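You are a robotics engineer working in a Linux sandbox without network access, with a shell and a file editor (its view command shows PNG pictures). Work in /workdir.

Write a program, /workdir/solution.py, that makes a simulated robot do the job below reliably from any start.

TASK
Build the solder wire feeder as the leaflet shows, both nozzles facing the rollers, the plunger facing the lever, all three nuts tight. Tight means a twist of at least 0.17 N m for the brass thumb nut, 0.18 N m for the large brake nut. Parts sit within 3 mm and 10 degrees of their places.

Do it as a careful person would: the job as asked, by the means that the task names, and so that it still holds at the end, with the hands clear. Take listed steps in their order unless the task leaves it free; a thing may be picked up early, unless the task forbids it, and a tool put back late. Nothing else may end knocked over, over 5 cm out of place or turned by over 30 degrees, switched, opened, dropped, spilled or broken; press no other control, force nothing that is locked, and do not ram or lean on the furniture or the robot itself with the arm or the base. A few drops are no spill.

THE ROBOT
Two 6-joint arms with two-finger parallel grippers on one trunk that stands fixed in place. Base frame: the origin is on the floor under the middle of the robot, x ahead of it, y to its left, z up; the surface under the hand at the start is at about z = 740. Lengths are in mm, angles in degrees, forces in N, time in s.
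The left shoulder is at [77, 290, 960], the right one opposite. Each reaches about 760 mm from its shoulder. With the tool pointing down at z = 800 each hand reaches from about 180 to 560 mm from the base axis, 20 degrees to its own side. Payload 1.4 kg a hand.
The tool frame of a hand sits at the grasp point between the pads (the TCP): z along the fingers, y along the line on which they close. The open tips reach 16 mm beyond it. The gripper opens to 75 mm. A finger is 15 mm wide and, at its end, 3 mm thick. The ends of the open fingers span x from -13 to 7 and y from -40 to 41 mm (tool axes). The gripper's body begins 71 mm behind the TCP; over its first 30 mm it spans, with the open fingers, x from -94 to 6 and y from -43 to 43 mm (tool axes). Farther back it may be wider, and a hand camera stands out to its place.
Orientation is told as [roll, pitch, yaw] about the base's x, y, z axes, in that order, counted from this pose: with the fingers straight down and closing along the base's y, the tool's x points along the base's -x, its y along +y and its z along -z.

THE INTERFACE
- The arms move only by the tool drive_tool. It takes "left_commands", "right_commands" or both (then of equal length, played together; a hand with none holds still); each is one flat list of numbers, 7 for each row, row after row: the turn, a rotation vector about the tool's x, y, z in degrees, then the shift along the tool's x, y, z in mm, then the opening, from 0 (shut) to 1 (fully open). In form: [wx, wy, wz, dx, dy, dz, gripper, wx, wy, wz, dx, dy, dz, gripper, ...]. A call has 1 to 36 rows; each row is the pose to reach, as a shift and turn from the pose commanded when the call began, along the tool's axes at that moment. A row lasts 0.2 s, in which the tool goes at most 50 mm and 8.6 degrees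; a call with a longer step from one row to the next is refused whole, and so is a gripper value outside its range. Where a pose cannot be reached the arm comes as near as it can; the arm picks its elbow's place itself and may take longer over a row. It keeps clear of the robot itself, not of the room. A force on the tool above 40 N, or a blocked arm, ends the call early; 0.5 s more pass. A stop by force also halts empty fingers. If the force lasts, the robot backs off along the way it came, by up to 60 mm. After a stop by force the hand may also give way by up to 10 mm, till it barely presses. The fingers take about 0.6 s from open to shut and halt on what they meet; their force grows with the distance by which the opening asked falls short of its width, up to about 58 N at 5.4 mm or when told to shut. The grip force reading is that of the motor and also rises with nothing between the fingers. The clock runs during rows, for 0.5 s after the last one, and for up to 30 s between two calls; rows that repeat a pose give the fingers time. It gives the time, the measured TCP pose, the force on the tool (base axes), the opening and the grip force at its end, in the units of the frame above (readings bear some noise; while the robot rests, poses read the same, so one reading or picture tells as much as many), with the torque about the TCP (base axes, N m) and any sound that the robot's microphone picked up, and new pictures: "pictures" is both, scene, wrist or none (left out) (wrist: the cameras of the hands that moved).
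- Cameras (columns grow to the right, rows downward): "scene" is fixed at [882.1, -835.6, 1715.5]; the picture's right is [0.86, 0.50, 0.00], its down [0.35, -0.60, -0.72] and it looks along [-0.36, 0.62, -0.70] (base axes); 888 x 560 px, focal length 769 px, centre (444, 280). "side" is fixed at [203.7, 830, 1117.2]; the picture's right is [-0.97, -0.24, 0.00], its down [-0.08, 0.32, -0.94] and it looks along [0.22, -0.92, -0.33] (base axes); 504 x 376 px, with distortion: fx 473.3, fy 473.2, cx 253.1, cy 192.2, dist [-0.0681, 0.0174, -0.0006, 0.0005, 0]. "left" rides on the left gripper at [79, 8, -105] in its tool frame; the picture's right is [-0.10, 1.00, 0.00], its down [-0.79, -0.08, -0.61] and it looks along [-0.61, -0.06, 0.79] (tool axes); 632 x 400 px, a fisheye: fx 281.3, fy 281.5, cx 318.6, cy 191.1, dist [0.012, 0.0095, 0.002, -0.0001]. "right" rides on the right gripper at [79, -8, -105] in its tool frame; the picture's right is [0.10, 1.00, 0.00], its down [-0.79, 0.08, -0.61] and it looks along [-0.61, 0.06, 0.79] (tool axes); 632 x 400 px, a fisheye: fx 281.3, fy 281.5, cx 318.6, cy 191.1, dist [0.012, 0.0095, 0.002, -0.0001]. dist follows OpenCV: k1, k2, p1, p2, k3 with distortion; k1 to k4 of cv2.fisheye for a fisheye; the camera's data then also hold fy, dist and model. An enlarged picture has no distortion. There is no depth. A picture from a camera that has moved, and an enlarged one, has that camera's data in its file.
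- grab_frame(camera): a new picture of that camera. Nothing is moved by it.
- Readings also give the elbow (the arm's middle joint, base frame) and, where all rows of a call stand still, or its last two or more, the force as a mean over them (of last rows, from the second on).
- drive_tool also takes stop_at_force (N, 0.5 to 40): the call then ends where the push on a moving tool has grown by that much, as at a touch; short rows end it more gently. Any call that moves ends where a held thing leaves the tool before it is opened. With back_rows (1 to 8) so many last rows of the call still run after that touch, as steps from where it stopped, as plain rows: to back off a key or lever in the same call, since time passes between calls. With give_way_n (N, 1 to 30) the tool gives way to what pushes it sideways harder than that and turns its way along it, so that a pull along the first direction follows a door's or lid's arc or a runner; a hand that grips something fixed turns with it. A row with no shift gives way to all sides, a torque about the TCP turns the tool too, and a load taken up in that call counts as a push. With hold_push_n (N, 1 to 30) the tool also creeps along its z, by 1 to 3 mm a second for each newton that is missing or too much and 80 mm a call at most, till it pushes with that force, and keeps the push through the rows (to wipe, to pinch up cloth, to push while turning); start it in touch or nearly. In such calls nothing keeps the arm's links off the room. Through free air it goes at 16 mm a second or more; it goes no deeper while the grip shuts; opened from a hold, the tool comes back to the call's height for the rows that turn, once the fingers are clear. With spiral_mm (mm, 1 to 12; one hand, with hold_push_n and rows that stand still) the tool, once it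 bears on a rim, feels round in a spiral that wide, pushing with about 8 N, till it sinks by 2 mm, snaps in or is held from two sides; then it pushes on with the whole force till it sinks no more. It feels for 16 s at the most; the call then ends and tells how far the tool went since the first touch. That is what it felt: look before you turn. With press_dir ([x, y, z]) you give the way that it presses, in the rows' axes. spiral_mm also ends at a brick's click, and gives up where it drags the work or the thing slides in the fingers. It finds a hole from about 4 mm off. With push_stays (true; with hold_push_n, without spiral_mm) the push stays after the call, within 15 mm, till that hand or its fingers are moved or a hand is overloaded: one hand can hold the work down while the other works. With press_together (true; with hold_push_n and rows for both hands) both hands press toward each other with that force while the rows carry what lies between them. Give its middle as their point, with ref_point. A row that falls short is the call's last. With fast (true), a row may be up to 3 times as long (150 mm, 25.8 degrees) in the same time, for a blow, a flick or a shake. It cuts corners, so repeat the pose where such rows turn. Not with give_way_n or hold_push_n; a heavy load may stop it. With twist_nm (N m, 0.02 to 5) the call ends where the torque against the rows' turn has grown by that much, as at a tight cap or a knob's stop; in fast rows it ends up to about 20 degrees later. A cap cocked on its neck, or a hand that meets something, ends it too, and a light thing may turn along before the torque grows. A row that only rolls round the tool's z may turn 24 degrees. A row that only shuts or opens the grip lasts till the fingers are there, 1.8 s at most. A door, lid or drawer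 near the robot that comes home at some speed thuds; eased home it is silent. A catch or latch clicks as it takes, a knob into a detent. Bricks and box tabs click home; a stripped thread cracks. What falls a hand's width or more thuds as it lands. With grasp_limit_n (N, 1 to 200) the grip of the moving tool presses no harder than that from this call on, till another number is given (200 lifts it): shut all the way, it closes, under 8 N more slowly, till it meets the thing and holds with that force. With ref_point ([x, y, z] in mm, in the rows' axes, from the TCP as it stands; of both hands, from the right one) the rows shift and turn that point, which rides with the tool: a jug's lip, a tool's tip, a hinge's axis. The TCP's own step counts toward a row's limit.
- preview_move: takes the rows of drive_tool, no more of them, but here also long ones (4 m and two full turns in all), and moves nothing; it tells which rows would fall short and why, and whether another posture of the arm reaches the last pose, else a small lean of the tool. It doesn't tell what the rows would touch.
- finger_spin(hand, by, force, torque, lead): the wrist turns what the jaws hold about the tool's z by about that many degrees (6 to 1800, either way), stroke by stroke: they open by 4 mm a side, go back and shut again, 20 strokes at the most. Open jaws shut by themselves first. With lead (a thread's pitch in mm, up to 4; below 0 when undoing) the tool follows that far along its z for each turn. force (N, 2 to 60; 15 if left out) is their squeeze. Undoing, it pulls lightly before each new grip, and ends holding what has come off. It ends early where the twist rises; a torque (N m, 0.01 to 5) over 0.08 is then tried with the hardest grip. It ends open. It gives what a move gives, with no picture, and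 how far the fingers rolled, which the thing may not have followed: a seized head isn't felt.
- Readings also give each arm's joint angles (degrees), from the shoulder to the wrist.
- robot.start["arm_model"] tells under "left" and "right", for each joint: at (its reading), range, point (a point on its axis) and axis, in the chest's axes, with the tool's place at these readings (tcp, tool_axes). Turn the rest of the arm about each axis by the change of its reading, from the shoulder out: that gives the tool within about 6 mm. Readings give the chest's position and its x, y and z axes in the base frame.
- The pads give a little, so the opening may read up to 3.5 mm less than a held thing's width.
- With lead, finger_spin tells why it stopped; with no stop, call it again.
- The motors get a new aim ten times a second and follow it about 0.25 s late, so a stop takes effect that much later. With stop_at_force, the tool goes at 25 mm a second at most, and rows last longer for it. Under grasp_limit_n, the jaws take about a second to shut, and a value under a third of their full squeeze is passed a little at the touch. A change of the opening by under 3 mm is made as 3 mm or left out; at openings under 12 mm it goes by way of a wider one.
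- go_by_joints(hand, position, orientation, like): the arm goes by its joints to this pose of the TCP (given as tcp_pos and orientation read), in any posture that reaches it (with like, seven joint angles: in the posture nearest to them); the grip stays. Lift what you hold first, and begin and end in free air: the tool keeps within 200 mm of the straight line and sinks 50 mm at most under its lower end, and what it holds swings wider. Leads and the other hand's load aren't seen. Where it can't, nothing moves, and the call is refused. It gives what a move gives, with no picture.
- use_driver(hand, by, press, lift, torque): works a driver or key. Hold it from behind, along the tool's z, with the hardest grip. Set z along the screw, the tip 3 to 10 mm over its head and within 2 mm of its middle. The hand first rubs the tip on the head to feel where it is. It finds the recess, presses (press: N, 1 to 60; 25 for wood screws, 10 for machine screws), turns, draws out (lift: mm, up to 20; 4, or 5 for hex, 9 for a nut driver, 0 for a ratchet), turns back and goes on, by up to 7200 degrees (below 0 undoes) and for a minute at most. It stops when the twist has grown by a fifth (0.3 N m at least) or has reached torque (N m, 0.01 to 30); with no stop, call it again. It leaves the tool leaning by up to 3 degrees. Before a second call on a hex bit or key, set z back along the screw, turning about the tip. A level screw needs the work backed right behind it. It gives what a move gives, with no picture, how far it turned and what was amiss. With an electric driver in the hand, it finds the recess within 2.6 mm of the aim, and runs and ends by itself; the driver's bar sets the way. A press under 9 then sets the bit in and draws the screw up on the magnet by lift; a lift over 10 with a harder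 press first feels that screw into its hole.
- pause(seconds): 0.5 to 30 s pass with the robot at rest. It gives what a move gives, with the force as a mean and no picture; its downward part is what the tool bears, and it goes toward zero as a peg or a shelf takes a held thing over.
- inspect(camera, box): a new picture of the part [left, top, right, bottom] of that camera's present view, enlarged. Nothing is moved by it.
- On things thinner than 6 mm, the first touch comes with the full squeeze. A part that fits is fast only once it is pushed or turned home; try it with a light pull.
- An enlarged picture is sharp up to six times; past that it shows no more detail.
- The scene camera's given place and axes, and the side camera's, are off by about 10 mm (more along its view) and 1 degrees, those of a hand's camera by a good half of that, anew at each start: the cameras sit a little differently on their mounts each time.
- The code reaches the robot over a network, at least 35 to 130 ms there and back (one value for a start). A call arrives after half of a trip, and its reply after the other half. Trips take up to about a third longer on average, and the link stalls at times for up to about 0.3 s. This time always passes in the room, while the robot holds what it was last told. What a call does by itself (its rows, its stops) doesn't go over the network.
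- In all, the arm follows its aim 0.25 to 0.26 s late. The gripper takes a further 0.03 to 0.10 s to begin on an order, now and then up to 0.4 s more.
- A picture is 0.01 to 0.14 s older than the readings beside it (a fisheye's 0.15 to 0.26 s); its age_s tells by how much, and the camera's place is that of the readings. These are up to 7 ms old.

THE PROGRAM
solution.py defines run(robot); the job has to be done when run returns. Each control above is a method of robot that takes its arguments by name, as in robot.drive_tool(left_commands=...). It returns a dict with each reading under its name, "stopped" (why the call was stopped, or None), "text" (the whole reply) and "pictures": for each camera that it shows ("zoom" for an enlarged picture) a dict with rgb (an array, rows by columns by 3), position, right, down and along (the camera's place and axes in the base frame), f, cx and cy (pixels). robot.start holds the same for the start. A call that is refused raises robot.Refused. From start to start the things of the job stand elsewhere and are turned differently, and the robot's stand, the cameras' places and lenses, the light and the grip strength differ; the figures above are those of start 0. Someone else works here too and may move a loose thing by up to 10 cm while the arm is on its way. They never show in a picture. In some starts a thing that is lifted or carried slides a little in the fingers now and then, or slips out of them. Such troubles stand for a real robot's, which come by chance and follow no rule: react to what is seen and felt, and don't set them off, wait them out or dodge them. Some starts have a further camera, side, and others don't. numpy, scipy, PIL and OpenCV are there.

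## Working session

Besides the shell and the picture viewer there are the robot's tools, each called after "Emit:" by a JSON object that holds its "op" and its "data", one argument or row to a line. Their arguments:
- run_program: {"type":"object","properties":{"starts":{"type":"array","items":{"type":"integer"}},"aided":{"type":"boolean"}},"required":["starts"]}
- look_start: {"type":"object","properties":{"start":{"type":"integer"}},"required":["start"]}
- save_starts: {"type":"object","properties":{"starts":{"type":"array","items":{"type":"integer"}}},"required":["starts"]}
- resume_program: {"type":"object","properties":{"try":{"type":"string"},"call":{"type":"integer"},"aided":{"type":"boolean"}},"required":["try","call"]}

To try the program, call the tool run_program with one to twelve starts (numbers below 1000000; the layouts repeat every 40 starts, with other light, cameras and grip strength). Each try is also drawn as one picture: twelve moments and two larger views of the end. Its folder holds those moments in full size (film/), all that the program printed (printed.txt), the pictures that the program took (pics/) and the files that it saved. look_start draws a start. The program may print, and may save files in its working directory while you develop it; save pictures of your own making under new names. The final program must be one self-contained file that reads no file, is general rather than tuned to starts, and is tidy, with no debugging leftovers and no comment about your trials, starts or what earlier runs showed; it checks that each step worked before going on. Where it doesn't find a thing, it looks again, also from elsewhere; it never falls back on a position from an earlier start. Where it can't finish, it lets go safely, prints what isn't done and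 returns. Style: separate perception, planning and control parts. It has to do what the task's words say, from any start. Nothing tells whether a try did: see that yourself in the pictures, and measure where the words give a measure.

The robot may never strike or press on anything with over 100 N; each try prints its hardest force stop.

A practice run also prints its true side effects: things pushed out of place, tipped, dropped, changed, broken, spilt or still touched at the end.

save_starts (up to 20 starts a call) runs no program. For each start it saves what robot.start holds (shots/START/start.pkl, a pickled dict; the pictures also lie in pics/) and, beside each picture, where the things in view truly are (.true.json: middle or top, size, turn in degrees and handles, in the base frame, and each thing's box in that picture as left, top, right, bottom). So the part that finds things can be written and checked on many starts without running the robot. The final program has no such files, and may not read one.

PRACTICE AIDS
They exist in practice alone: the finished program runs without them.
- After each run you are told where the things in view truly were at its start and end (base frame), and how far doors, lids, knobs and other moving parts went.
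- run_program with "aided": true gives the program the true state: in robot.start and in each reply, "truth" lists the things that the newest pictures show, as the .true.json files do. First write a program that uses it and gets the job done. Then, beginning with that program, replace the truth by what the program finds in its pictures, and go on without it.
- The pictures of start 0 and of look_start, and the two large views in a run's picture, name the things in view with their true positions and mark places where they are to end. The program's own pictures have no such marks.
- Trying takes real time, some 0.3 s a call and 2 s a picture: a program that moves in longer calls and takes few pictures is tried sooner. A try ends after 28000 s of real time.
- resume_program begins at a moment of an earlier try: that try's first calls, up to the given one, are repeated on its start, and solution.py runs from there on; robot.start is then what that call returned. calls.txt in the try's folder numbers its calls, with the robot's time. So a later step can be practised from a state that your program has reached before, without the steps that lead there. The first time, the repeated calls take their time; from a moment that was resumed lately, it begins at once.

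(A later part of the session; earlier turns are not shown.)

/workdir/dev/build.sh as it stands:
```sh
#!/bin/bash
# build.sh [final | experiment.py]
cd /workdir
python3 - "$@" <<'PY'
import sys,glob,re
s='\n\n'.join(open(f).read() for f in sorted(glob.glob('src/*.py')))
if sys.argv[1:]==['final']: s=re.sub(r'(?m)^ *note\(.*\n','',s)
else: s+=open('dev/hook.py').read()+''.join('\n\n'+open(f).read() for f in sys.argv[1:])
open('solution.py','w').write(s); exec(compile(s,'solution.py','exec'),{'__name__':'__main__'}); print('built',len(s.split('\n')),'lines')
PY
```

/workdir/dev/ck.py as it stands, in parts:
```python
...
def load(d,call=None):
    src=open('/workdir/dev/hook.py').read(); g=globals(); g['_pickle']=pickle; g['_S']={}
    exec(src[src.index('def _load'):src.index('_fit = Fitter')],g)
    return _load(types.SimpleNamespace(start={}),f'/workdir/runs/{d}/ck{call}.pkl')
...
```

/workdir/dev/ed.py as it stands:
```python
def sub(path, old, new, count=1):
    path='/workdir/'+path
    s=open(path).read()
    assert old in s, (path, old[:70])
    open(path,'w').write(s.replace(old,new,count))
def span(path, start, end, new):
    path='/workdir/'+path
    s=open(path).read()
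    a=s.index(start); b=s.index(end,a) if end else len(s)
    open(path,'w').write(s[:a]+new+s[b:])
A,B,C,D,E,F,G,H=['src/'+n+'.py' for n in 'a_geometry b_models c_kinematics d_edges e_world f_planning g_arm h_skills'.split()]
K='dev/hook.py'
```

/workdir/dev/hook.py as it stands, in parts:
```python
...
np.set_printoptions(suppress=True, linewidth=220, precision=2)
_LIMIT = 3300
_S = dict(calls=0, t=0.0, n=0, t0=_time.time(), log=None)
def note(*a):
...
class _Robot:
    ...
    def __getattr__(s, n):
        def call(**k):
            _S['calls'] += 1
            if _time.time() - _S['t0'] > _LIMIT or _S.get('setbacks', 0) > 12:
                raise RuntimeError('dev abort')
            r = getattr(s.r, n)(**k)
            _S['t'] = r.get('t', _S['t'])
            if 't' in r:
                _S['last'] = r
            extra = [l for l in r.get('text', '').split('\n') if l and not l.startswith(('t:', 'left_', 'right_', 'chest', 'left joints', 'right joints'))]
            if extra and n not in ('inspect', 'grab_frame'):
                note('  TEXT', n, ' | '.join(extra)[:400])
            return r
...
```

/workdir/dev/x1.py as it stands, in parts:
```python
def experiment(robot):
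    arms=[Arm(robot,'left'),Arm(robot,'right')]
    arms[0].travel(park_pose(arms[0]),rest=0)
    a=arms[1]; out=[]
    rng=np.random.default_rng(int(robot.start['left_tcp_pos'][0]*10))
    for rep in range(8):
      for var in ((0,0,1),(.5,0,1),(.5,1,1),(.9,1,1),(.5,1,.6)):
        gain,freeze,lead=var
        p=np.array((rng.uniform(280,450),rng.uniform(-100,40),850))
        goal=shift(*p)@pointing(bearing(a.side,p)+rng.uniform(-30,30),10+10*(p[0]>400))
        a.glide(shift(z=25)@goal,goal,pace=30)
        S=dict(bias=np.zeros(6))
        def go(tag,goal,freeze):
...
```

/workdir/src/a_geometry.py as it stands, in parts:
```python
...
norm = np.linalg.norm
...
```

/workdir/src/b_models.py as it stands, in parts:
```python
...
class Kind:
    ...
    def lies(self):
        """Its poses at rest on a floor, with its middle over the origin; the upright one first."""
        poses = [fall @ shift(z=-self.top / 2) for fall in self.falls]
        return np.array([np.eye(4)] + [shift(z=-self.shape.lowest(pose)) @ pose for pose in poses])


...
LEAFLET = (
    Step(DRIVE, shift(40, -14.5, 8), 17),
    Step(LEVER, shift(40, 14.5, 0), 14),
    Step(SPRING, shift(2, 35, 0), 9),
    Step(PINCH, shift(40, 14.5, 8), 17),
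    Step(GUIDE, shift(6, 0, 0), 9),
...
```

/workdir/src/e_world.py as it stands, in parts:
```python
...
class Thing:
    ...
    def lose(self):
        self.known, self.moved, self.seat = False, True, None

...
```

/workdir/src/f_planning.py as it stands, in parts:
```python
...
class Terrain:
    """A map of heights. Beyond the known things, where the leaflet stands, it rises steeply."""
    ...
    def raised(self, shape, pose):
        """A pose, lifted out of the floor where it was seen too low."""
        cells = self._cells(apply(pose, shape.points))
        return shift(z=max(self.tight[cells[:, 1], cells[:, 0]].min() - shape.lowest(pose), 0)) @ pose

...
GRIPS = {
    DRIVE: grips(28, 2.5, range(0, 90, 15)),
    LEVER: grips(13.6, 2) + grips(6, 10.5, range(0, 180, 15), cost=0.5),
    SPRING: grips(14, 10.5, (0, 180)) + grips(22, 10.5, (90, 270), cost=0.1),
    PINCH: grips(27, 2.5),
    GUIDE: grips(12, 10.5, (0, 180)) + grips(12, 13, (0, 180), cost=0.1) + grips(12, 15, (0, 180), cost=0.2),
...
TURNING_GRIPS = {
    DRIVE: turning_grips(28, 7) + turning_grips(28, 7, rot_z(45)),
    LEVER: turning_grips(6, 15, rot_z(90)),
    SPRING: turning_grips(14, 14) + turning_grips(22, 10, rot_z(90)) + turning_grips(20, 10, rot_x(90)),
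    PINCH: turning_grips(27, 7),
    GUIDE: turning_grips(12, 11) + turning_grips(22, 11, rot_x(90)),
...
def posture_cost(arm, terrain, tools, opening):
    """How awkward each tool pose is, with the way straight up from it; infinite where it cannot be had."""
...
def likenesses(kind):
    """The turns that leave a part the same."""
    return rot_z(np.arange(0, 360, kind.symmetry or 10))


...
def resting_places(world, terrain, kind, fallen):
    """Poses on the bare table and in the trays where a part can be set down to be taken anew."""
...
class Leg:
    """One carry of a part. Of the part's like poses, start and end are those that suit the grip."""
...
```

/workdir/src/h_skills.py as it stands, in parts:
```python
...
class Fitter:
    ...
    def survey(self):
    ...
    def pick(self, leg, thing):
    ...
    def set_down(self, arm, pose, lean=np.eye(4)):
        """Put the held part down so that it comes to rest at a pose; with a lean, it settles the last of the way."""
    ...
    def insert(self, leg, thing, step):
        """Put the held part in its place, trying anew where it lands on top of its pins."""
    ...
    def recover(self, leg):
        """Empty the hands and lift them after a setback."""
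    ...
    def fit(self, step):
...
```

```bash
cd /workdir; python3 - <<'EOF'
import sys; sys.path.insert(0,'/workdir/dev')
from ed import *
sub(K,'_LIMIT = 3300','_LIMIT = 4500'); sub(K,"_S.get('setbacks', 0) > 12","_S.get('setbacks', 0) > 14")
EOF
cat > dev/x4.py <<'EOF'
def knock(f, thing, rng, goal):
    w, kind = f.world, thing.kind
    for _ in range(2):
        ter, turns, pose = Terrain(w, thing), likenesses(kind), w.pose(thing)
        if pose[2, :3] @ goal[2, :3] > 0.98 or (not kind.symmetry and abs(pose[2, 2] - goal[2, 2]) < 0.1):
            break
        places = resting_places(w, ter, kind, True)
        places = places[rng.permutation(len(places))[:300]]
        best = (1e9,)
        for arm, g in itertools.product(w.arms, TURNING_GRIPS[kind] + GRIPS[kind]):
            S = ter.raised(kind.shape, pose) @ turns
            c0 = posture_cost(arm, ter, S @ g.tool, g.width + 7)
            if not np.isfinite(c0.min()):
                continue
            P = (places[:, None] @ turns).reshape(-1, 4, 4)
            off = np.repeat(norm(places[:, 2, :3] - goal[2, :3], axis=1), len(turns))
            c1 = posture_cost(arm, ter, P @ g.lean @ g.tool, g.width + 7) + 10 * off + 3 * (np.abs(np.abs(P[:, 2, 2]) - 0.5) < 0.3) * (off > 0.1) * 5
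            if c0.min() + c1.min() < best[0]:
                best = (c0.min() + c1.min(), Leg(arm, g, S[c0.argmin()], P[c1.argmin()], g.width + 14, False, 0))
        if len(best) < 2:
            break
        leg = best[1]
        note('KNOCK', kind.name, leg.end[2, :3], leg)
        try:
            f.pick(leg, thing)
            f.set_down(leg.arm, leg.end, leg.grip.lean)
        except Setback as s:
            note('knock failed', s)
            f.recover(leg)
            break
    thing.lose()


def experiment(robot):
    f = Fitter(robot)
    f.survey()
    rng = np.random.default_rng(int(abs(robot.start['left_tcp_pos'][0] * 1000 + robot.start['right_tcp_pos'][2] * 10)))
    chosen = rng.choice([0, 1, 2, 2, 3, 4, 5, 6, 7, 9, 10, 13, 14], 4, replace=False)
    for k, step in enumerate(LEAFLET[:max(chosen) + 1]):
        if k in chosen:
            thing = next(p for p in f.world.parts if p.kind is step.kind and p.seat is None)
            knock(f, thing, rng, step.kind.lies[rng.integers(1, len(step.kind.lies))])
        f.fit(step)
EOF
dev/build.sh dev/x4.py
```

```text
built 2065 lines
```

Emit:
{"op": "run_program", "data": {
  "starts": [162,167,176,182,183,198,181,161]
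}}

```text
start 162: the program ran to its end; ended at 1794 s after 803 calls; force stops 0; side effects: none; picture: runs/026_start162/film.png
truly, at the start (base frame, mm): feeder housing middle [506.0, -28.0, 787.0], turned 67.0 degrees; drive roller middle [424.0, -256.0, 751.0], turned -107.0 degrees; pinch lever middle [525.0, -323.0, 756.0], turned -107.0 degrees; pinch roller middle [407.0, -313.0, 751.0], turned -107.0 degrees; spring block middle [489.0, -432.0, 754.0], turned -107.0 degrees; wire guide middle [483.0, -279.0, 755.0], turned -17.0 degrees; wire guide middle [462.0, -346.0, 755.0], turned -17.0 degrees; spacer sleeve middle [389.0, -370.0, 757.0], turned -107.0 degrees; spacer sleeve middle [376.0, -413.0, 757.0], turned -107.0 degrees; amber roller cover middle [671.0, -69.0, 754.0], turned -85.0 degrees; brake disc middle [517.0, 322.0, 748.0], turned -92.0 degrees; small solder spool middle [619.0, 386.0, 760.0], turned -92.0 degrees; pressure collar middle [514.0, 252.0, 749.0], turned -92.0 degrees; brass thumb nut middle [616.0, 303.0, 751.0], turned 88.0 degrees; brass thumb nut middle [613.0, 243.0, 751.0], turned 88.0 degrees; large brake nut middle [520.0, 392.0, 751.0], turned 88.0 degrees
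truly, at the end (base frame, mm): feeder housing middle [506.0, -28.0, 787.0], turned 67.0 degrees; drive roller middle [535.0, 3.0, 789.0], turned -23.0 degrees; pinch lever middle [508.0, 15.0, 786.0], turned -113.0 degrees; pinch roller middle [508.0, 15.0, 789.0], turned -111.0 degrees; spring block middle [477.0, -13.0, 784.0], turned 68.0 degrees; wire guide middle [511.0, -18.0, 785.0], turned 67.0 degrees; wire guide middle [533.0, 36.0, 785.0], turned -113.0 degrees; spacer sleeve middle [531.0, 77.0, 787.0], turned -6.0 degrees; spacer sleeve middle [513.0, -57.0, 787.0], turned -62.0 degrees; amber roller cover middle [521.0, 10.0, 803.0], turned -113.0 degrees; brake disc middle [454.0, -102.0, 778.0], turned -136.0 degrees; small solder spool middle [453.0, -102.0, 799.0], turned -145.0 degrees; pressure collar middle [454.0, -102.0, 820.0], turned -137.0 degrees; brass thumb nut middle [530.0, 77.0, 813.0], turned 31.0 degrees; brass thumb nut middle [513.0, -57.0, 813.0], turned -1.0 degrees; large brake nut middle [520.0, 392.0, 751.0], turned 88.0 degrees

start 167: the program crashed; ended at 1524 s after 710 calls; force stops 0; side effects: none; picture: runs/026_start167/film.png
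truly, at the start (base frame, mm): feeder housing middle [494.0, 27.0, 787.0], turned 24.0 degrees; drive roller middle [487.0, -215.0, 751.0], turned -53.0 degrees; pinch lever middle [601.0, -174.0, 756.0], turned -53.0 degrees; pinch roller middle [523.0, -263.0, 751.0], turned -53.0 degrees; spring block middle [668.0, -267.0, 754.0], turned -53.0 degrees; wire guide middle [541.0, -181.0, 755.0], turned 37.0 degrees; wire guide middle [583.0, -237.0, 755.0], turned 37.0 degrees; spacer sleeve middle [559.0, -311.0, 757.0], turned -53.0 degrees; spacer sleeve middle [587.0, -347.0, 757.0], turned -53.0 degrees; amber roller cover middle [689.0, 94.0, 754.0], turned -100.0 degrees; brake disc middle [473.0, 341.0, 748.0], turned -64.0 degrees; small solder spool middle [533.0, 446.0, 760.0], turned -64.0 degrees; pressure collar middle [504.0, 278.0, 749.0], turned -64.0 degrees; brass thumb nut middle [570.0, 372.0, 751.0], turned 116.0 degrees; brass thumb nut middle [596.0, 318.0, 751.0], turned 116.0 degrees; large brake nut middle [442.0, 404.0, 751.0], turned 116.0 degrees
truly, at the end (base frame, mm): feeder housing middle [495.0, 27.0, 787.0], turned 24.0 degrees; drive roller middle [537.0, 30.0, 789.0], turned -66.0 degrees; pinch lever middle [525.0, 56.0, 786.0], turned -156.0 degrees; pinch roller middle [526.0, 56.0, 789.0], turned 115.0 degrees; spring block middle [483.0, 58.0, 784.0], turned 24.0 degrees; wire guide middle [557.0, 55.0, 785.0], turned -156.0 degrees; wire guide middle [505.0, 31.0, 785.0], turned 23.0 degrees; spacer sleeve middle [584.0, 87.0, 787.0], turned -26.0 degrees; spacer sleeve middle [480.0, 1.0, 787.0], turned -17.0 degrees; amber roller cover middle [532.0, 44.0, 803.0], turned 24.0 degrees; brake disc middle [473.0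, 341.0, 748.0], turned -64.0 degrees; small solder spool middle [533.0, 446.0, 760.0], turned -64.0 degrees; pressure collar middle [504.0, 278.0, 749.0], turned -64.0 degrees; brass thumb nut middle [697.0, -218.0, 753.0], turned 60.0 degrees; brass thumb nut middle [480.0, 1.0, 813.0], turned 54.0 degrees; large brake nut middle [442.0, 404.0, 751.0], turned 116.0 degrees
the pinch roller is not where it was; trying again
the brass nut has slipped; trying again
no hand can take the brass nut where it lies; trying again
the brass nut is not where it was; trying again
the brass nut is not where it was; trying again
no hand can take the brass nut where it lies; trying again
no hand can take the brass nut where it lies; trying again
no hand can take the brass nut where it lies; trying again
no hand can take the brass nut where it lies; trying again
no hand can take the brass nut where it lies; trying again
no hand can take the brass nut where it lies; trying again
no hand can take the brass nut where it lies; trying again
no hand can take the brass nut where it lies; trying again
no hand can take the brass nut where it lies; trying again
no hand can take the brass nut where it lies; trying again
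Traceback (most recent call last):
  File "solution.py", line 1859, in fit
    raise Setback(f"no hand can take the {thing.kind.name} where it lies")
<run_path>.Setback: no hand can take the brass nut where it lies

During handling of the above exception, another exception occurred:

Traceback (most recent call last):
  File "solution.py", line 2015, in run
    (experiment if 'experiment' in globals() else _run)(_Robot(robot))
    ~~~~~~~~~~~~~~~~~~~~~~~~~~~~~~~~~~~~~~~~~~~~~~~~~~~^^^^^^^^^^^^^^^
  File "solution.py", line 2064, in experiment
    f.fit(step)
    ~~~~~^^^^^^
  File "solution.py", line 1999, in _fit_step
    return _fit(self, step)
  File "solution.py", line 1872, in fit
    self.recover(leg)
    ~~~~~~~~~~~~^^^^^
  File "solution.py", line 1840, in recover
    self.let_go(arm)
    ~~~~~~~~~~~^^^^^
  File "solution.py", line 1669, in let_go
    arm.set_jaws(arm.opening + room, 2)
    ~~~~~~~~~~~~^^^^^^^^^^^^^^^^^^^^^^^
  File "solution.py", line 1496, in set_jaws
    self._read(self._drive([self.aim] * rows, **options))
               ~~~~~~~~~~~^^^^^^^^^^^^^^^^^^^^^^^^^^^^^^
  File "solution.py", line 1490, in _drive
    reply = self.robot.drive_tool(**{f"{self.name}_commands": rows.ravel().tolist()}, **stops)
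  File "solution.py", line 1911, in call
    raise RuntimeError('dev abort')
RuntimeError: dev abort

start 176: the program crashed; ended at 2381 s after 830 calls; force stops 0; side effects: none; picture: runs/026_start176/film.png
truly, at the start (base frame, mm): feeder housing middle [447.0, -33.0, 787.0], turned 147.0 degrees; drive roller middle [535.0, -221.0, 751.0], turned -114.0 degrees; pinch lever middle [627.0, -300.0, 756.0], turned -114.0 degrees; pinch roller middle [511.0, -276.0, 751.0], turned -114.0 degrees; spring block middle [578.0, -404.0, 754.0], turned -114.0 degrees; wire guide middle [591.0, -251.0, 755.0], turned -24.0 degrees; wire guide middle [562.0, -315.0, 755.0], turned -24.0 degrees; spacer sleeve middle [487.0, -331.0, 757.0], turned -114.0 degrees; spacer sleeve middle [468.0, -372.0, 757.0], turned -114.0 degrees; amber roller cover middle [663.0, -12.0, 754.0], turned -83.0 degrees; brake disc middle [444.0, 230.0, 748.0], turned -80.0 degrees; small solder spool middle [530.0, 315.0, 760.0], turned -80.0 degrees; pressure collar middle [456.0, 161.0, 749.0], turned -80.0 degrees; brass thumb nut middle [545.0, 233.0, 751.0], turned 100.0 degrees; brass thumb nut middle [556.0, 174.0, 751.0], turned 100.0 degrees; large brake nut middle [431.0, 298.0, 751.0], turned 100.0 degrees
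truly, at the end (base frame, mm): feeder housing middle [447.0, -32.0, 787.0], turned 147.0 degrees; drive roller middle [421.0, 1.0, 789.0], turned -123.0 degrees; pinch lever middle [405.0, -23.0, 786.0], turned -33.0 degrees; pinch roller middle [405.0, -24.0, 789.0], turned -67.0 degrees; spring block middle [428.0, -59.0, 784.0], turned 147.0 degrees; wire guide middle [389.0, 5.0, 785.0], turned -33.0 degrees; wire guide middle [437.0, -26.0, 785.0], turned 147.0 degrees; spacer sleeve middle [477.0, -31.0, 787.0], turned -75.0 degrees; spacer sleeve middle [348.0, 10.0, 787.0], turned -58.0 degrees; amber roller cover middle [412.0, -11.0, 803.0], turned -33.0 degrees; brake disc middle [511.0, -97.0, 778.0], turned -73.0 degrees; small solder spool middle [511.0, -97.0, 799.0], turned -121.0 degrees; pressure collar middle [511.0, -96.0, 820.0], turned -87.0 degrees; brass thumb nut middle [348.0, 10.0, 813.0], turned -153.0 degrees; brass thumb nut middle [477.0, -30.0, 813.0], turned 49.0 degrees; large brake nut middle [299.0, 216.0, 757.0], turned 126.0 degrees
the brass nut is not where it was; trying again
Traceback (most recent call last):
  File "solution.py", line 2015, in run
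    (experiment if 'experiment' in globals() else _run)(_Robot(robot))
    ~~~~~~~~~~~~~~~~~~~~~~~~~~~~~~~~~~~~~~~~~~~~~~~~~~~^^^^^^^^^^^^^^^
  File "solution.py", line 2064, in experiment
    f.fit(step)
    ~~~~~^^^^^^
  File "solution.py", line 1999, in _fit_step
    return _fit(self, step)
  File "solution.py", line 1848, in fit
    self.search(wanted, world.pose(wanted)[:2, 3])
    ~~~~~~~~~~~^^^^^^^^^^^^^^^^^^^^^^^^^^^^^^^^^^^
  File "solution.py", line 1580, in search
    self.look_around(arm, self.world.things if self.world.housing.known else [thing])
    ~~~~~~~~~~~~~~~~^^^^^^^^^^^^^^^^^^^^^^^^^^^^^^^^^^^^^^^^^^^^^^^^^^^^^^^^^^^^^^^^^
  File "solution.py", line 1567, in look_around
    picture = arm.look(np.array([(-0.55, -0.3, 1), (0.55, -0.3, 1)]))
  File "solution.py", line 1444, in look
    return Picture(self.robot.inspect(camera=self.name, box=box)["pictures"]["zoom"])
                   ~~~~~~~~~~~~~~~~~~^^^^^^^^^^^^^^^^^^^^^^^^^^^
  File "solution.py", line 1911, in call
    raise RuntimeError('dev abort')
RuntimeError: dev abort

start 182: the program ran to its end; ended at 2113 s after 1040 calls; force stops 0; side effects: none; picture: runs/026_start182/film.png
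truly, at the start (base frame, mm): feeder housing middle [433.0, 69.0, 787.0], turned -172.0 degrees; drive roller middle [384.0, -182.0, 751.0], turned -77.0 degrees; pinch lever middle [505.0, -190.0, 756.0], turned -77.0 degrees; pinch roller middle [397.0, -241.0, 751.0], turned -77.0 degrees; spring block middle [528.0, -303.0, 754.0], turned -77.0 degrees; wire guide middle [446.0, -173.0, 755.0], turned 13.0 degrees; wire guide middle [462.0, -241.0, 755.0], turned 13.0 degrees; spacer sleeve middle [411.0, -299.0, 757.0], turned -77.0 degrees; spacer sleeve middle [421.0, -343.0, 757.0], turned -77.0 degrees; amber roller cover middle [656.0, -76.0, 754.0], turned -73.0 degrees; brake disc middle [477.0, 354.0, 748.0], turned -68.0 degrees; small solder spool middle [544.0, 454.0, 760.0], turned -68.0 degrees; pressure collar middle [503.0, 289.0, 749.0], turned -68.0 degrees; brass thumb nut middle [575.0, 377.0, 751.0], turned 112.0 degrees; brass thumb nut middle [597.0, 321.0, 751.0], turned 112.0 degrees; large brake nut middle [451.0, 419.0, 751.0], turned 112.0 degrees
truly, at the end (base frame, mm): feeder housing middle [436.0, 72.0, 787.0], turned -171.0 degrees; drive roller middle [394.0, 79.0, 789.0], turned 9.0 degrees; pinch lever middle [398.0, 51.0, 786.0], turned 9.0 degrees; pinch roller middle [398.0, 50.0, 789.0], turned 3.0 degrees; spring block middle [438.0, 39.0, 784.0], turned -171.0 degrees; wire guide middle [424.0, 70.0, 785.0], turned -171.0 degrees; wire guide middle [368.0, 61.0, 785.0], turned 9.0 degrees; spacer sleeve middle [334.0, 38.0, 787.0], turned -27.0 degrees; spacer sleeve middle [457.0, 94.0, 787.0], turned -21.0 degrees; amber roller cover middle [395.0, 66.0, 803.0], turned -171.0 degrees; brake disc middle [525.0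, 66.0, 778.0], turned -120.0 degrees; small solder spool middle [525.0, 65.0, 799.0], turned -110.0 degrees; pressure collar middle [525.0, 65.0, 820.0], turned -114.0 degrees; brass thumb nut middle [457.0, 93.0, 813.0], turned 50.0 degrees; brass thumb nut middle [334.0, 38.0, 813.0], turned 39.0 degrees; large brake nut middle [526.0, 65.0, 832.0], turned 51.0 degrees
the drive roller does not lie as expected; trying again
the brake nut does not get tight; trying again

start 183: the program crashed; ended at 2215 s after 1081 calls; force stops 3, the hardest at 51 N; side effects: none; picture: runs/026_start183/film.png
truly, at the start (base frame, mm): feeder housing middle [441.0, -126.0, 787.0], turned 51.0 degrees; drive roller middle [445.0, -366.0, 751.0], turned -87.0 degrees; pinch lever middle [563.0, -395.0, 756.0], turned -87.0 degrees; pinch roller middle [448.0, -426.0, 751.0], turned -87.0 degrees; spring block middle [566.0, -510.0, 754.0], turned -87.0 degrees; wire guide middle [508.0, -368.0, 755.0], turned 3.0 degrees; wire guide middle [512.0, -437.0, 755.0], turned 3.0 degrees; spacer sleeve middle [451.0, -486.0, 757.0], turned -87.0 degrees; spacer sleeve middle [454.0, -531.0, 757.0], turned -87.0 degrees; amber roller cover middle [638.0, -103.0, 754.0], turned -85.0 degrees; brake disc middle [543.0, 231.0, 748.0], turned -112.0 degrees; small solder spool middle [661.0, 257.0, 760.0], turned -112.0 degrees; pressure collar middle [516.0, 167.0, 749.0], turned -112.0 degrees; brass thumb nut middle [630.0, 180.0, 751.0], turned 68.0 degrees; brass thumb nut middle [607.0, 124.0, 751.0], turned 68.0 degrees; large brake nut middle [569.0, 296.0, 751.0], turned 68.0 degrees
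truly, at the end (base frame, mm): feeder housing middle [442.0, -123.0, 787.0], turned 52.0 degrees; drive roller middle [478.0, -101.0, 789.0], turned 52.0 degrees; pinch lever middle [455.0, -84.0, 786.0], turned -128.0 degrees; pinch roller middle [455.0, -84.0, 789.0], turned -105.0 degrees; spring block middle [418.0, -102.0, 784.0], turned 52.0 degrees; wire guide middle [484.0, -70.0, 785.0], turned -128.0 degrees; wire guide middle [449.0, -115.0, 785.0], turned 52.0 degrees; spacer sleeve middle [493.0, -29.0, 787.0], turned -43.0 degrees; spacer sleeve middle [441.0, -154.0, 787.0], turned -41.0 degrees; amber roller cover middle [467.0, -91.0, 803.0], turned -128.0 degrees; brake disc middle [372.0, -181.0, 778.0], turned -160.0 degrees; small solder spool middle [372.0, -181.0, 799.0], turned -161.0 degrees; pressure collar middle [301.0, 175.0, 751.0], turned -121.0 degrees; brass thumb nut middle [441.0, -153.0, 813.0], turned 4.0 degrees; brass thumb nut middle [493.0, -29.0, 813.0], turned 23.0 degrees; large brake nut middle [569.0, 296.0, 751.0], turned 68.0 degrees
the drive roller does not lie as expected; trying again
the spring block is not where it was; trying again
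the cover does not lie as expected; trying again
the brass nut does not lie as expected; trying again
the brass nut does not get tight; trying again
no hand can take the pressure collar where it lies; trying again
no hand can take the pressure collar where it lies; trying again
no hand can take the pressure collar where it lies; trying again
no hand can take the pressure collar where it lies; trying again
no hand can take the pressure collar where it lies; trying again
no hand can take the pressure collar where it lies; trying again
no hand can take the pressure collar where it lies; trying again
no hand can take the pressure collar where it lies; trying again
no hand can take the pressure collar where it lies; trying again
no hand can take the pressure collar where it lies; trying again
Traceback (most recent call last):
  File "solution.py", line 1859, in fit
    raise Setback(f"no hand can take the {thing.kind.name} where it lies")
<run_path>.Setback: no hand can take the pressure collar where it lies

During handling of the above exception, another exception occurred:

Traceback (most recent call last):
  File "solution.py", line 2015, in run
    (experiment if 'experiment' in globals() else _run)(_Robot(robot))
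    ~~~~~~~~~~~~~~~~~~~~~~~~~~~~~~~~~~~~~~~~~~~~~~~~~~~^^^^^^^^^^^^^^^
  File "solution.py", line 2064, in experiment
    f.fit(step)
    ~~~~~^^^^^^
  File "solution.py", line 1999, in _fit_step
    return _fit(self, step)
  File "solution.py", line 1872, in fit
    self.recover(leg)
    ~~~~~~~~~~~~^^^^^
  File "solution.py", line 1840, in recover
    self.let_go(arm)
    ~~~~~~~~~~~^^^^^
  File "solution.py", line 1669, in let_go
    arm.set_jaws(arm.opening + room, 2)
    ~~~~~~~~~~~~^^^^^^^^^^^^^^^^^^^^^^^
  File "solution.py", line 1496, in set_jaws
    self._read(self._drive([self.aim] * rows, **options))
               ~~~~~~~~~~~^^^^^^^^^^^^^^^^^^^^^^^^^^^^^^
  File "solution.py", line 1490, in _drive
    reply = self.robot.drive_tool(**{f"{self.name}_commands": rows.ravel().tolist()}, **stops)
  File "solution.py", line 1911, in call
    raise RuntimeError('dev abort')
RuntimeError: dev abort

start 198: the program ran to its end; ended at 841 s after 435 calls; force stops 0; side effects: none; picture: runs/026_start198/film.png
truly, at the start (base frame, mm): feeder housing middle [438.0, -154.0, 787.0], turned -132.0 degrees; drive roller middle [387.0, -415.0, 751.0], turned -63.0 degrees; pinch lever middle [506.0, -393.0, 756.0], turned -63.0 degrees; pinch roller middle [414.0, -468.0, 751.0], turned -63.0 degrees; spring block middle [557.0, -496.0, 754.0], turned -63.0 degrees; wire guide middle [445.0, -390.0, 755.0], turned 27.0 degrees; wire guide middle [477.0, -453.0, 755.0], turned 27.0 degrees; spacer sleeve middle [442.0, -522.0, 757.0], turned -63.0 degrees; spacer sleeve middle [463.0, -561.0, 757.0], turned -63.0 degrees; amber roller cover middle [650.0, -98.0, 754.0], turned -79.0 degrees; brake disc middle [380.0, 174.0, 748.0],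 turned -105.0 degrees; small solder spool middle [494.0, 214.0, 760.0], turned -105.0 degrees; pressure collar middle [362.0, 106.0, 749.0], turned -105.0 degrees; brass thumb nut middle [473.0, 134.0, 751.0], turned 75.0 degrees; brass thumb nut middle [458.0, 76.0, 751.0], turned 75.0 degrees; large brake nut middle [398.0, 242.0, 751.0], turned 75.0 degrees
truly, at the end (base frame, mm): feeder housing middle [438.0, -154.0, 787.0], turned -132.0 degrees; drive roller middle [400.0, -173.0, 789.0], turned -42.0 degrees; pinch lever middle [422.0, -194.0, 786.0], turned -133.0 degrees; pinch roller middle [422.0, -194.0, 789.0], turned -53.0 degrees; spring block middle [460.0, -177.0, 784.0], turned -132.0 degrees; wire guide middle [391.0, -206.0, 785.0], turned 48.0 degrees; wire guide middle [431.0, -162.0, 785.0], turned -132.0 degrees; spacer sleeve middle [440.0, -125.0, 787.0], turned -12.0 degrees; spacer sleeve middle [379.0, -244.0, 787.0], turned -26.0 degrees; amber roller cover middle [650.0, -98.0, 754.0], turned -79.0 degrees; brake disc middle [380.0, 174.0, 748.0], turned -105.0 degrees; small solder spool middle [494.0, 214.0, 760.0], turned -105.0 degrees; pressure collar middle [362.0, 106.0, 749.0], turned -105.0 degrees; brass thumb nut middle [473.0, 134.0, 751.0], turned 75.0 degrees; brass thumb nut middle [458.0, 76.0, 751.0], turned 75.0 degrees; large brake nut middle [398.0, 242.0, 751.0], turned 75.0 degrees

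start 181: the program crashed; ended at 2255 s after 851 calls; force stops 0; side effects: none; picture: runs/026_start181/film.png
truly, at the start (base frame, mm): feeder housing middle [460.0, 55.0, 787.0], turned 163.0 degrees; drive roller middle [366.0, -223.0, 751.0], turned -56.0 degrees; pinch lever middle [482.0, -187.0, 756.0], turned -56.0 degrees; pinch roller middle [400.0, -272.0, 751.0], turned -56.0 degrees; spring block middle [544.0, -283.0, 754.0], turned -56.0 degrees; wire guide middle [421.0, -192.0, 755.0], turned 34.0 degrees; wire guide middle [460.0, -250.0, 755.0], turned 34.0 degrees; spacer sleeve middle [433.0, -322.0, 757.0], turned -56.0 degrees; spacer sleeve middle [458.0, -359.0, 757.0], turned -56.0 degrees; amber roller cover middle [675.0, 95.0, 754.0], turned -88.0 degrees; brake disc middle [438.0, 321.0, 748.0], turned -69.0 degrees; small solder spool middle [508.0, 420.0, 760.0], turned -69.0 degrees; pressure collar middle [463.0, 256.0, 749.0], turned -69.0 degrees; brass thumb nut middle [537.0, 343.0, 751.0], turned 111.0 degrees; brass thumb nut middle [558.0, 287.0, 751.0], turned 111.0 degrees; large brake nut middle [413.0, 387.0, 751.0], turned 111.0 degrees
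truly, at the end (base frame, mm): feeder housing middle [460.0, 57.0, 787.0], turned 162.0 degrees; drive roller middle [427.0, 83.0, 789.0], turned 162.0 degrees; pinch lever middle [418.0, 55.0, 786.0], turned -18.0 degrees; pinch roller middle [418.0, 55.0, 789.0], turned -3.0 degrees; spring block middle [449.0, 27.0, 784.0], turned 162.0 degrees; wire guide middle [395.0, 79.0, 785.0], turned -18.0 degrees; wire guide middle [450.0, 60.0, 785.0], turned 162.0 degrees; spacer sleeve middle [354.0, 72.0, 787.0], turned -1.0 degrees; spacer sleeve middle [489.0, 66.0, 787.0], turned 94.0 degrees; amber roller cover middle [422.0, 69.0, 803.0], turned -18.0 degrees; brake disc middle [539.0, 11.0, 778.0], turned -69.0 degrees; small solder spool middle [539.0, 10.0, 799.0], turned -118.0 degrees; pressure collar middle [538.0, 10.0, 820.0], turned -96.0 degrees; brass thumb nut middle [489.0, 67.0, 813.0], turned 45.0 degrees; brass thumb nut middle [354.0, 73.0, 813.0], turned 42.0 degrees; large brake nut middle [246.0, 174.0, 756.0], turned 125.0 degrees
the drive roller does not lie as expected; trying again
the drive roller does not lie as expected; trying again
Traceback (most recent call last):
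  File "solution.py", line 2015, in run
    (experiment if 'experiment' in globals() else _run)(_Robot(robot))
    ~~~~~~~~~~~~~~~~~~~~~~~~~~~~~~~~~~~~~~~~~~~~~~~~~~~^^^^^^^^^^^^^^^
  File "solution.py", line 2064, in experiment
    f.fit(step)
    ~~~~~^^^^^^
  File "solution.py", line 1999, in _fit_step
    return _fit(self, step)
  File "solution.py", line 1848, in fit
    self.search(wanted, world.pose(wanted)[:2, 3])
    ~~~~~~~~~~~^^^^^^^^^^^^^^^^^^^^^^^^^^^^^^^^^^^
  File "solution.py", line 1580, in search
    self.look_around(arm, self.world.things if self.world.housing.known else [thing])
    ~~~~~~~~~~~~~~~~^^^^^^^^^^^^^^^^^^^^^^^^^^^^^^^^^^^^^^^^^^^^^^^^^^^^^^^^^^^^^^^^^
  File "solution.py", line 1568, in look_around
    self.world.discover(arm, picture, [thing for thing in wanted if not thing.known])
    ~~~~~~~~~~~~~~~~~~~^^^^^^^^^^^^^^^^^^^^^^^^^^^^^^^^^^^^^^^^^^^^^^^^^^^^^^^^^^^^^^
  File "solution.py", line 958, in discover
    if missing and self._is_vacant(kind, place) and self._confirm(arm, picture, missing[0], place):
                                                    ~~~~~~~~~~~~~^^^^^^^^^^^^^^^^^^^^^^^^^^^^^^^^^
  File "solution.py", line 980, in _confirm
    closer = arm.look(apply(fit.pose, thing.shape.points), 12)
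  File "solution.py", line 1444, in look
    return Picture(self.robot.inspect(camera=self.name, box=box)["pictures"]["zoom"])
                   ~~~~~~~~~~~~~~~~~~^^^^^^^^^^^^^^^^^^^^^^^^^^^
  File "solution.py", line 1911, in call
    raise RuntimeError('dev abort')
RuntimeError: dev abort

start 161: the program ran to its end; ended at 2094 s after 925 calls; force stops 0; side effects: none; picture: runs/026_start161/film.png
truly, at the start (base frame, mm): feeder housing middle [343.0, 85.0, 787.0], turned 169.0 degrees; drive roller middle [410.0, -190.0, 751.0], turned -60.0 degrees; pinch lever middle [528.0, -162.0, 756.0], turned -60.0 degrees; pinch roller middle [440.0, -242.0, 751.0], turned -60.0 degrees; spring block middle [584.0, -263.0, 754.0], turned -60.0 degrees; wire guide middle [467.0, -163.0, 755.0], turned 30.0 degrees; wire guide middle [502.0, -224.0, 755.0], turned 30.0 degrees; spacer sleeve middle [470.0, -294.0, 757.0], turned -60.0 degrees; spacer sleeve middle [493.0, -333.0, 757.0], turned -60.0 degrees; amber roller cover middle [595.0, 34.0, 754.0], turned -113.0 degrees; brake disc middle [499.0, 365.0, 748.0], turned -96.0 degrees; small solder spool middle [605.0, 422.0, 760.0], turned -96.0 degrees; pressure collar middle [492.0, 295.0, 749.0], turned -96.0 degrees; brass thumb nut middle [597.0, 340.0, 751.0], turned 84.0 degrees; brass thumb nut middle [591.0, 280.0, 751.0], turned 84.0 degrees; large brake nut middle [506.0, 435.0, 751.0], turned 84.0 degrees
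truly, at the end (base frame, mm): feeder housing middle [343.0, 85.0, 787.0], turned 169.0 degrees; drive roller middle [306.0, 106.0, 789.0], turned -11.0 degrees; pinch lever middle [301.0, 77.0, 786.0], turned -11.0 degrees; pinch roller middle [300.0, 77.0, 789.0], turned 2.0 degrees; spring block middle [335.0, 53.0, 784.0], turned 169.0 degrees; wire guide middle [332.0, 87.0, 785.0], turned 170.0 degrees; wire guide middle [275.0, 97.0, 785.0], turned -11.0 degrees; spacer sleeve middle [369.0, 98.0, 787.0], turned -2.0 degrees; spacer sleeve middle [235.0, 87.0, 787.0], turned 8.0 degrees; amber roller cover middle [302.0, 93.0, 803.0], turned -11.0 degrees; brake disc middle [426.0, 49.0, 778.0], turned -144.0 degrees; small solder spool middle [426.0, 49.0, 799.0], turned -146.0 degrees; pressure collar middle [425.0, 49.0, 820.0], turned -137.0 degrees; brass thumb nut middle [370.0, 98.0, 813.0], turned 15.0 degrees; brass thumb nut middle [235.0, 87.0, 813.0], turned 10.0 degrees; large brake nut middle [426.0, 49.0, 832.0], turned 7.0 degrees
the fingers met something on their way down; trying again
```

```bash
cd /workdir; grep -h "pulled\|hook" runs/026_start*/log.txt | sed -E 's/ [0-9]+s [0-9]+r//; s/ +/ /g' | paste - - - | cut -c1-190; for s in 176 181; do echo == $s; awk '/KNOCK brake/{f=1} f' runs/026_start$s/log.txt | grep "KNOCK\|found\|set down\|lies\|identify" | sed -E 's/ +/ /g' | cut -c1-120 | head -9; done; echo == 183;  awk '/KNOCK press/{f=1} f' runs/026_start183/log.txt | grep "KNOCK\|found\|set down\|lies\|leg" | sed -E 's/ +/ /g' | cut -c1-150 | head -8; echo == 167; grep -B8 -A14 "has slipped" runs/026_start167/log.txt | grep -v identify | sed -E 's/ +/ /g' | cut -c1-190 | head -18
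```

```text
[427] hook [-1.17 1.52 0. -0.18 -0.19 -0.05]	[428] hook end [ 0.93 -0.39 -1.26]	[430] pulled [ 6.75 12. 1.75 0. 0. 7.92]
[455] hook [ 0.74 0.94 -0.35 0.03 0.34 -0.19]	[456] hook end [ 0.11 0.7 -1.19]	[458] pulled [ 3.31 11.05 1.17 0. 0. 7.69]
[416] hook [-0.55 -1.27 0.78 0.2 -0.11 0.05]	[417] hook end [1.06 0.16 1.33]	[419] pulled [-1.84 2.3 0.45 0. 0. -2.01]
[477] hook [ 1.27 -1.21 -0.73 0.31 0.23 -0.01]	[478] hook end [ 2.32 -1.32 -1.3 ]	[480] pulled [7.29 9.95 0.23 0. 0. 8.34]
[484] hook [ 0.59 -0.39 -0.26 0.34 -0.02 -0.05]	[485] hook end [-0.18 0.47 -2.27]	[487] pulled [4.85 9.59 0.11 0. 0. 7.32]
[361] hook [ 1.45 -0.91 0.92 0.14 0.28 0.1 ]	[362] hook end [ 2.93 -0.58 0.17]	[364] pulled [ 6.5 11.69 0.3 0. 0. 5.16]
[449] hook [ 1.36 3.67 0.83 -0.41 0.19 -0.02]	[450] hook end [ 0.77 0.41 -0.03]	[452] pulled [ 8.01 18.45 -2.01 0. 0. 12.25]
[386] hook [ 0.13 0.13 -0.06 -0.1 0.02 -0.11]	[388] hook end [2.93 0.34 0.99]	[390] pulled [-6.78 13.6 -0.62 0. 0. -3.87]
[395] hook [ 0.41 0.18 -1.74 -0.12 0.14 0.05]	[396] hook end [-0.13 -0.05 -1.52]	[398] pulled [ 0.07 1.25 0.66 0. 0. -0.51]
[388] hook [-0.93 -0.21 -1.26 -0.01 0.41 -0.02]	[389] hook end [ 1.41 -1. -1.44]	[391] pulled [-4.69 14.57 0.22 0. 0. -9.84]
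== 176
[713 1359s 2408r] KNOCK brake nut [-0.94 -0.34 0. ] left w34 tilt48 tip[1. 0. 9.] final=False cost0.00 to[284. 216. 757.
[726 1392s 2453r] set down [ 0.92 -2.98 -2.31 -0.86 1.07 -0.74] [-1.1 0.1 4.3]
[728 1395s 2457r] KNOCK brake nut [-0.98 0.17 0. ] right w34 tilt24 tip[ 1. 0. 10.] final=False cost0.00 up[-0.9 0.3 0. 
[738 1431s 2534r] fit#287 identify BRAKE_NUT s=0.64 n=42
[738 1431s 2534r] lies [-6. 14. -8.]
[739 1431s 2560r] lies [-128. -1. -98.]
[739 1431s 2560r] fit#288 identify BRAKE_NUT s=0.60 n=3
[739 1431s 2560r] lies [0. 0. 0.]
[740 1431s 2563r] fit#289 identify BRAKE_NUT s=0.60 n=6
== 181
[753 1432s 2636r] KNOCK brake nut [-0.94 -0.34 0. ] left w34 tilt48 tip[1. 0. 9.] final=False cost0.00 to[244. 176. 757.
[765 1459s 2674r] set down [ 1.29 -3.11 -0.99 -0.99 0.21 -0.41] [-1.5 0. 2.4]
[767 1462s 2678r] KNOCK brake nut [-0.98 -0.17 0. ] right w34 tilt10 tip[ 1. 0. 10.] final=False cost0.00 up[-0.9 0.5 0.
[777 1498s 2763r] lies [ 0. -3. 0.]
[777 1498s 2764r] fit#313 identify BRAKE_NUT s=0.81 n=4
[777 1498s 2764r] lies [0. 2. 0.]
[778 1498s 2788r] lies [0. 0. 0.]
[778 1498s 2788r] lies [0. 0. 0.]
[778 1498s 2788r] fit#314 identify BRAKE_NUT s=0.62 n=4
== 183
[913 1760s 3444r] KNOCK pressure collar [-1. 0. 0.] left w22 tilt45 tip[1. 0. 5.] final=False cost0.00 to[286. 182. 751.] q[ 16. 35. 124. -28. 87. -3.
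[927 1791s 3481r] set down [ 1.4 0.05 -0.55 0. 0.44 0.01] [-2.4 0.1 5.5]
[931 1800s 3497r] lies [6. 5.]
[932 1800s 3503r] lies [6. 6.]
[932 1800s 3504r] lies [0. 0.]
[932 1800s 3504r] lies [0. 0.]
[932 1800s 3504r] lies [0. 0.]
[932 1800s 3505r] lies [5. 4.]
== 167
[623 1291s 2218r] fit#246 sight BRASS_NUT s=0.93 n=215
[627 1297s 2224r] reached [ 0.89 -0.04 1.22 0.01 0.2 -0.05]
[628 1297s 2226r] fit#247 sight BRASS_NUT s=0.96 n=233
[628 1297s 2226r] seen [ 0.95 0.66 1.02 0.01 0.2 -0.05]
[629 1298s 2228r] closed [ 0.95 0.66 1.02 0.01 0.2 -0.05] 23.00 [-5. -0.8 3.2]
[631 1300s 2233r] fit#248 sight_held BRASS_NUT s=0.98 n=169
[631 1300s 2233r] grasp [-0.3 0.05 -0.58 0.4 0.4 0.04]
[632 1304s 2239r] TEXT drive_tool heard: thud | stopped in row 13 (left hand): the held thing left the tool; the commanded pose is now the measured one
[632 1304s 2239r] PRINT the brass nut has slipped; trying again
[636 1311s 2252r] lies [ 3. 22. 10. 1.]
[637 1311s 2259r] lies [-19. 16. 20. -17.]
[637 1311s 2259r] lies [-4. 16. 10. 5.]
[638 1311s 2263r] lies [-13. 20. 33. -18.]
[638 1311s 2263r] found brass nut [ 701.05 -191.32 752.2 ] [-1. -0. 0.] 0.77 113 148
[638 1311s 2264r] leg None
```

```bash
cd /workdir; awk '/has slipped/{f=1} f' runs/026_start167/log.txt | grep "found\|sight \|leg [lr]" | sed -E 's/ +/ /g' | cut -c1-170 | head -12;  awk '/KNOCK press/{f=1} f' runs/026_start183/log.txt | grep -B3 "found" | head -9 | sed -E 's/ +/ /g' | cut -c1-150;  awk '/KNOCK brake/{f=1} f' runs/026_start176/log.txt | grep "knock\|sight \|lies" | head -8 | cut -c1-120;  awk '/KNOCK brake/{f=1} f' runs/026_start181/log.txt | grep "knock\|sight " | head -8 | cut -c1-120
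```

```text
[638 1311s 2263r] found brass nut [ 701.05 -191.32 752.2 ] [-1. -0. 0.] 0.77 113 148
[644 1333s 2287r] found brass nut [ 696.63 -200.91 756.06] [-1. -0. 0.] 0.70 153 234
[644 1333s 2345r] leg right w25 tilt45 tip[ 1. 0. 10.] final=False cost13.88 up[-1. 0.2 0. ]>[-0. -0. -1.] to[ 290. -220. 755.] q[ 11. 72. 49. 21. 112. 38.]->[18. 68. 77.
[646 1370s 2371r] fit#260 sight BRASS_NUT s=0.69 n=253
[646 1370s 2371r] fit#261 sight BRASS_NUT s=0.69 n=254
[646 1370s 2372r] fit#262 sight BRASS_NUT s=0.69 n=254
[650 1377s 2380r] fit#263 sight BRASS_NUT s=0.61 n=202
[650 1377s 2381r] fit#264 sight BRASS_NUT s=0.62 n=208
[650 1377s 2381r] fit#265 sight BRASS_NUT s=0.62 n=190
[655 1387s 2396r] found brass nut [ 696.49 -199.76 755.65] [-1. -0. 0.] 0.71 152 231
[655 1387s 2470r] leg right w25 tilt45 tip[-1. 0. 10.] final=False cost13.88 up[ 1. -0.2 0. ]>[ 0. 0. -1.] to[ 290. -220. 755.] q[ 11. 72. 49. 20. 112. 38.]->[18. 68. 77.
[657 1424s 2500r] fit#269 sight BRASS_NUT s=0.67 n=246
[935 1800s 3526r] lies [-4. 8.]
[936 1800s 3529r] fit#303 identify COLLAR s=0.79 n=42
[936 1800s 3529r] lies [-51. 31.]
[936 1800s 3529r] found pressure collar [490.32 -5.78 785.79] [-1. 0. -0.] 0.79 42 53
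--
[949 1853s 3621r] lies [-9. 5.]
[950 1853s 3624r] fit#310 identify COLLAR s=0.70 n=33
[950 1853s 3624r] lies [-63. 19.]
[950 1853s 3624r] found pressure collar [773.63 -24.75 754.1 ] [-1. -0. -0.02] 0.70 33 47
[716 1373s 2421r]     fit#280 sight BRAKE_NUT s=0.89 n=259
[719 1377s 2426r]     fit#281 sight BRAKE_NUT s=0.91 n=274
[732 1412s 2472r]     fit#284 sight BRAKE_NUT s=0.57 n=269
[732 1412s 2472r]     fit#285 sight BRAKE_NUT s=0.58 n=271
[732 1412s 2474r]     fit#286 sight BRAKE_NUT s=0.59 n=277
[732 1412s 2474r] knock failed the brake nut is not where it was
[738 1431s 2534r]     lies [-6. 14. -8.]
[739 1431s 2560r]     lies [-128.   -1.  -98.]
[755 1441s 2644r]     fit#306 sight BRAKE_NUT s=0.88 n=259
[758 1444s 2648r]     fit#307 sight BRAKE_NUT s=0.92 n=274
[771 1478s 2691r]     fit#310 sight BRAKE_NUT s=0.51 n=189
[771 1478s 2692r]     fit#311 sight BRAKE_NUT s=0.52 n=191
[771 1478s 2693r]     fit#312 sight BRAKE_NUT s=0.53 n=196
[771 1478s 2693r] knock failed the brake nut is not where it was
```

```bash
cd /workdir/dev; python3 fv.py 3 0.7 026_start167 260 263 026_start176 284 026_start181 310 026_start183 c931 303
```

```text
(no output)
```

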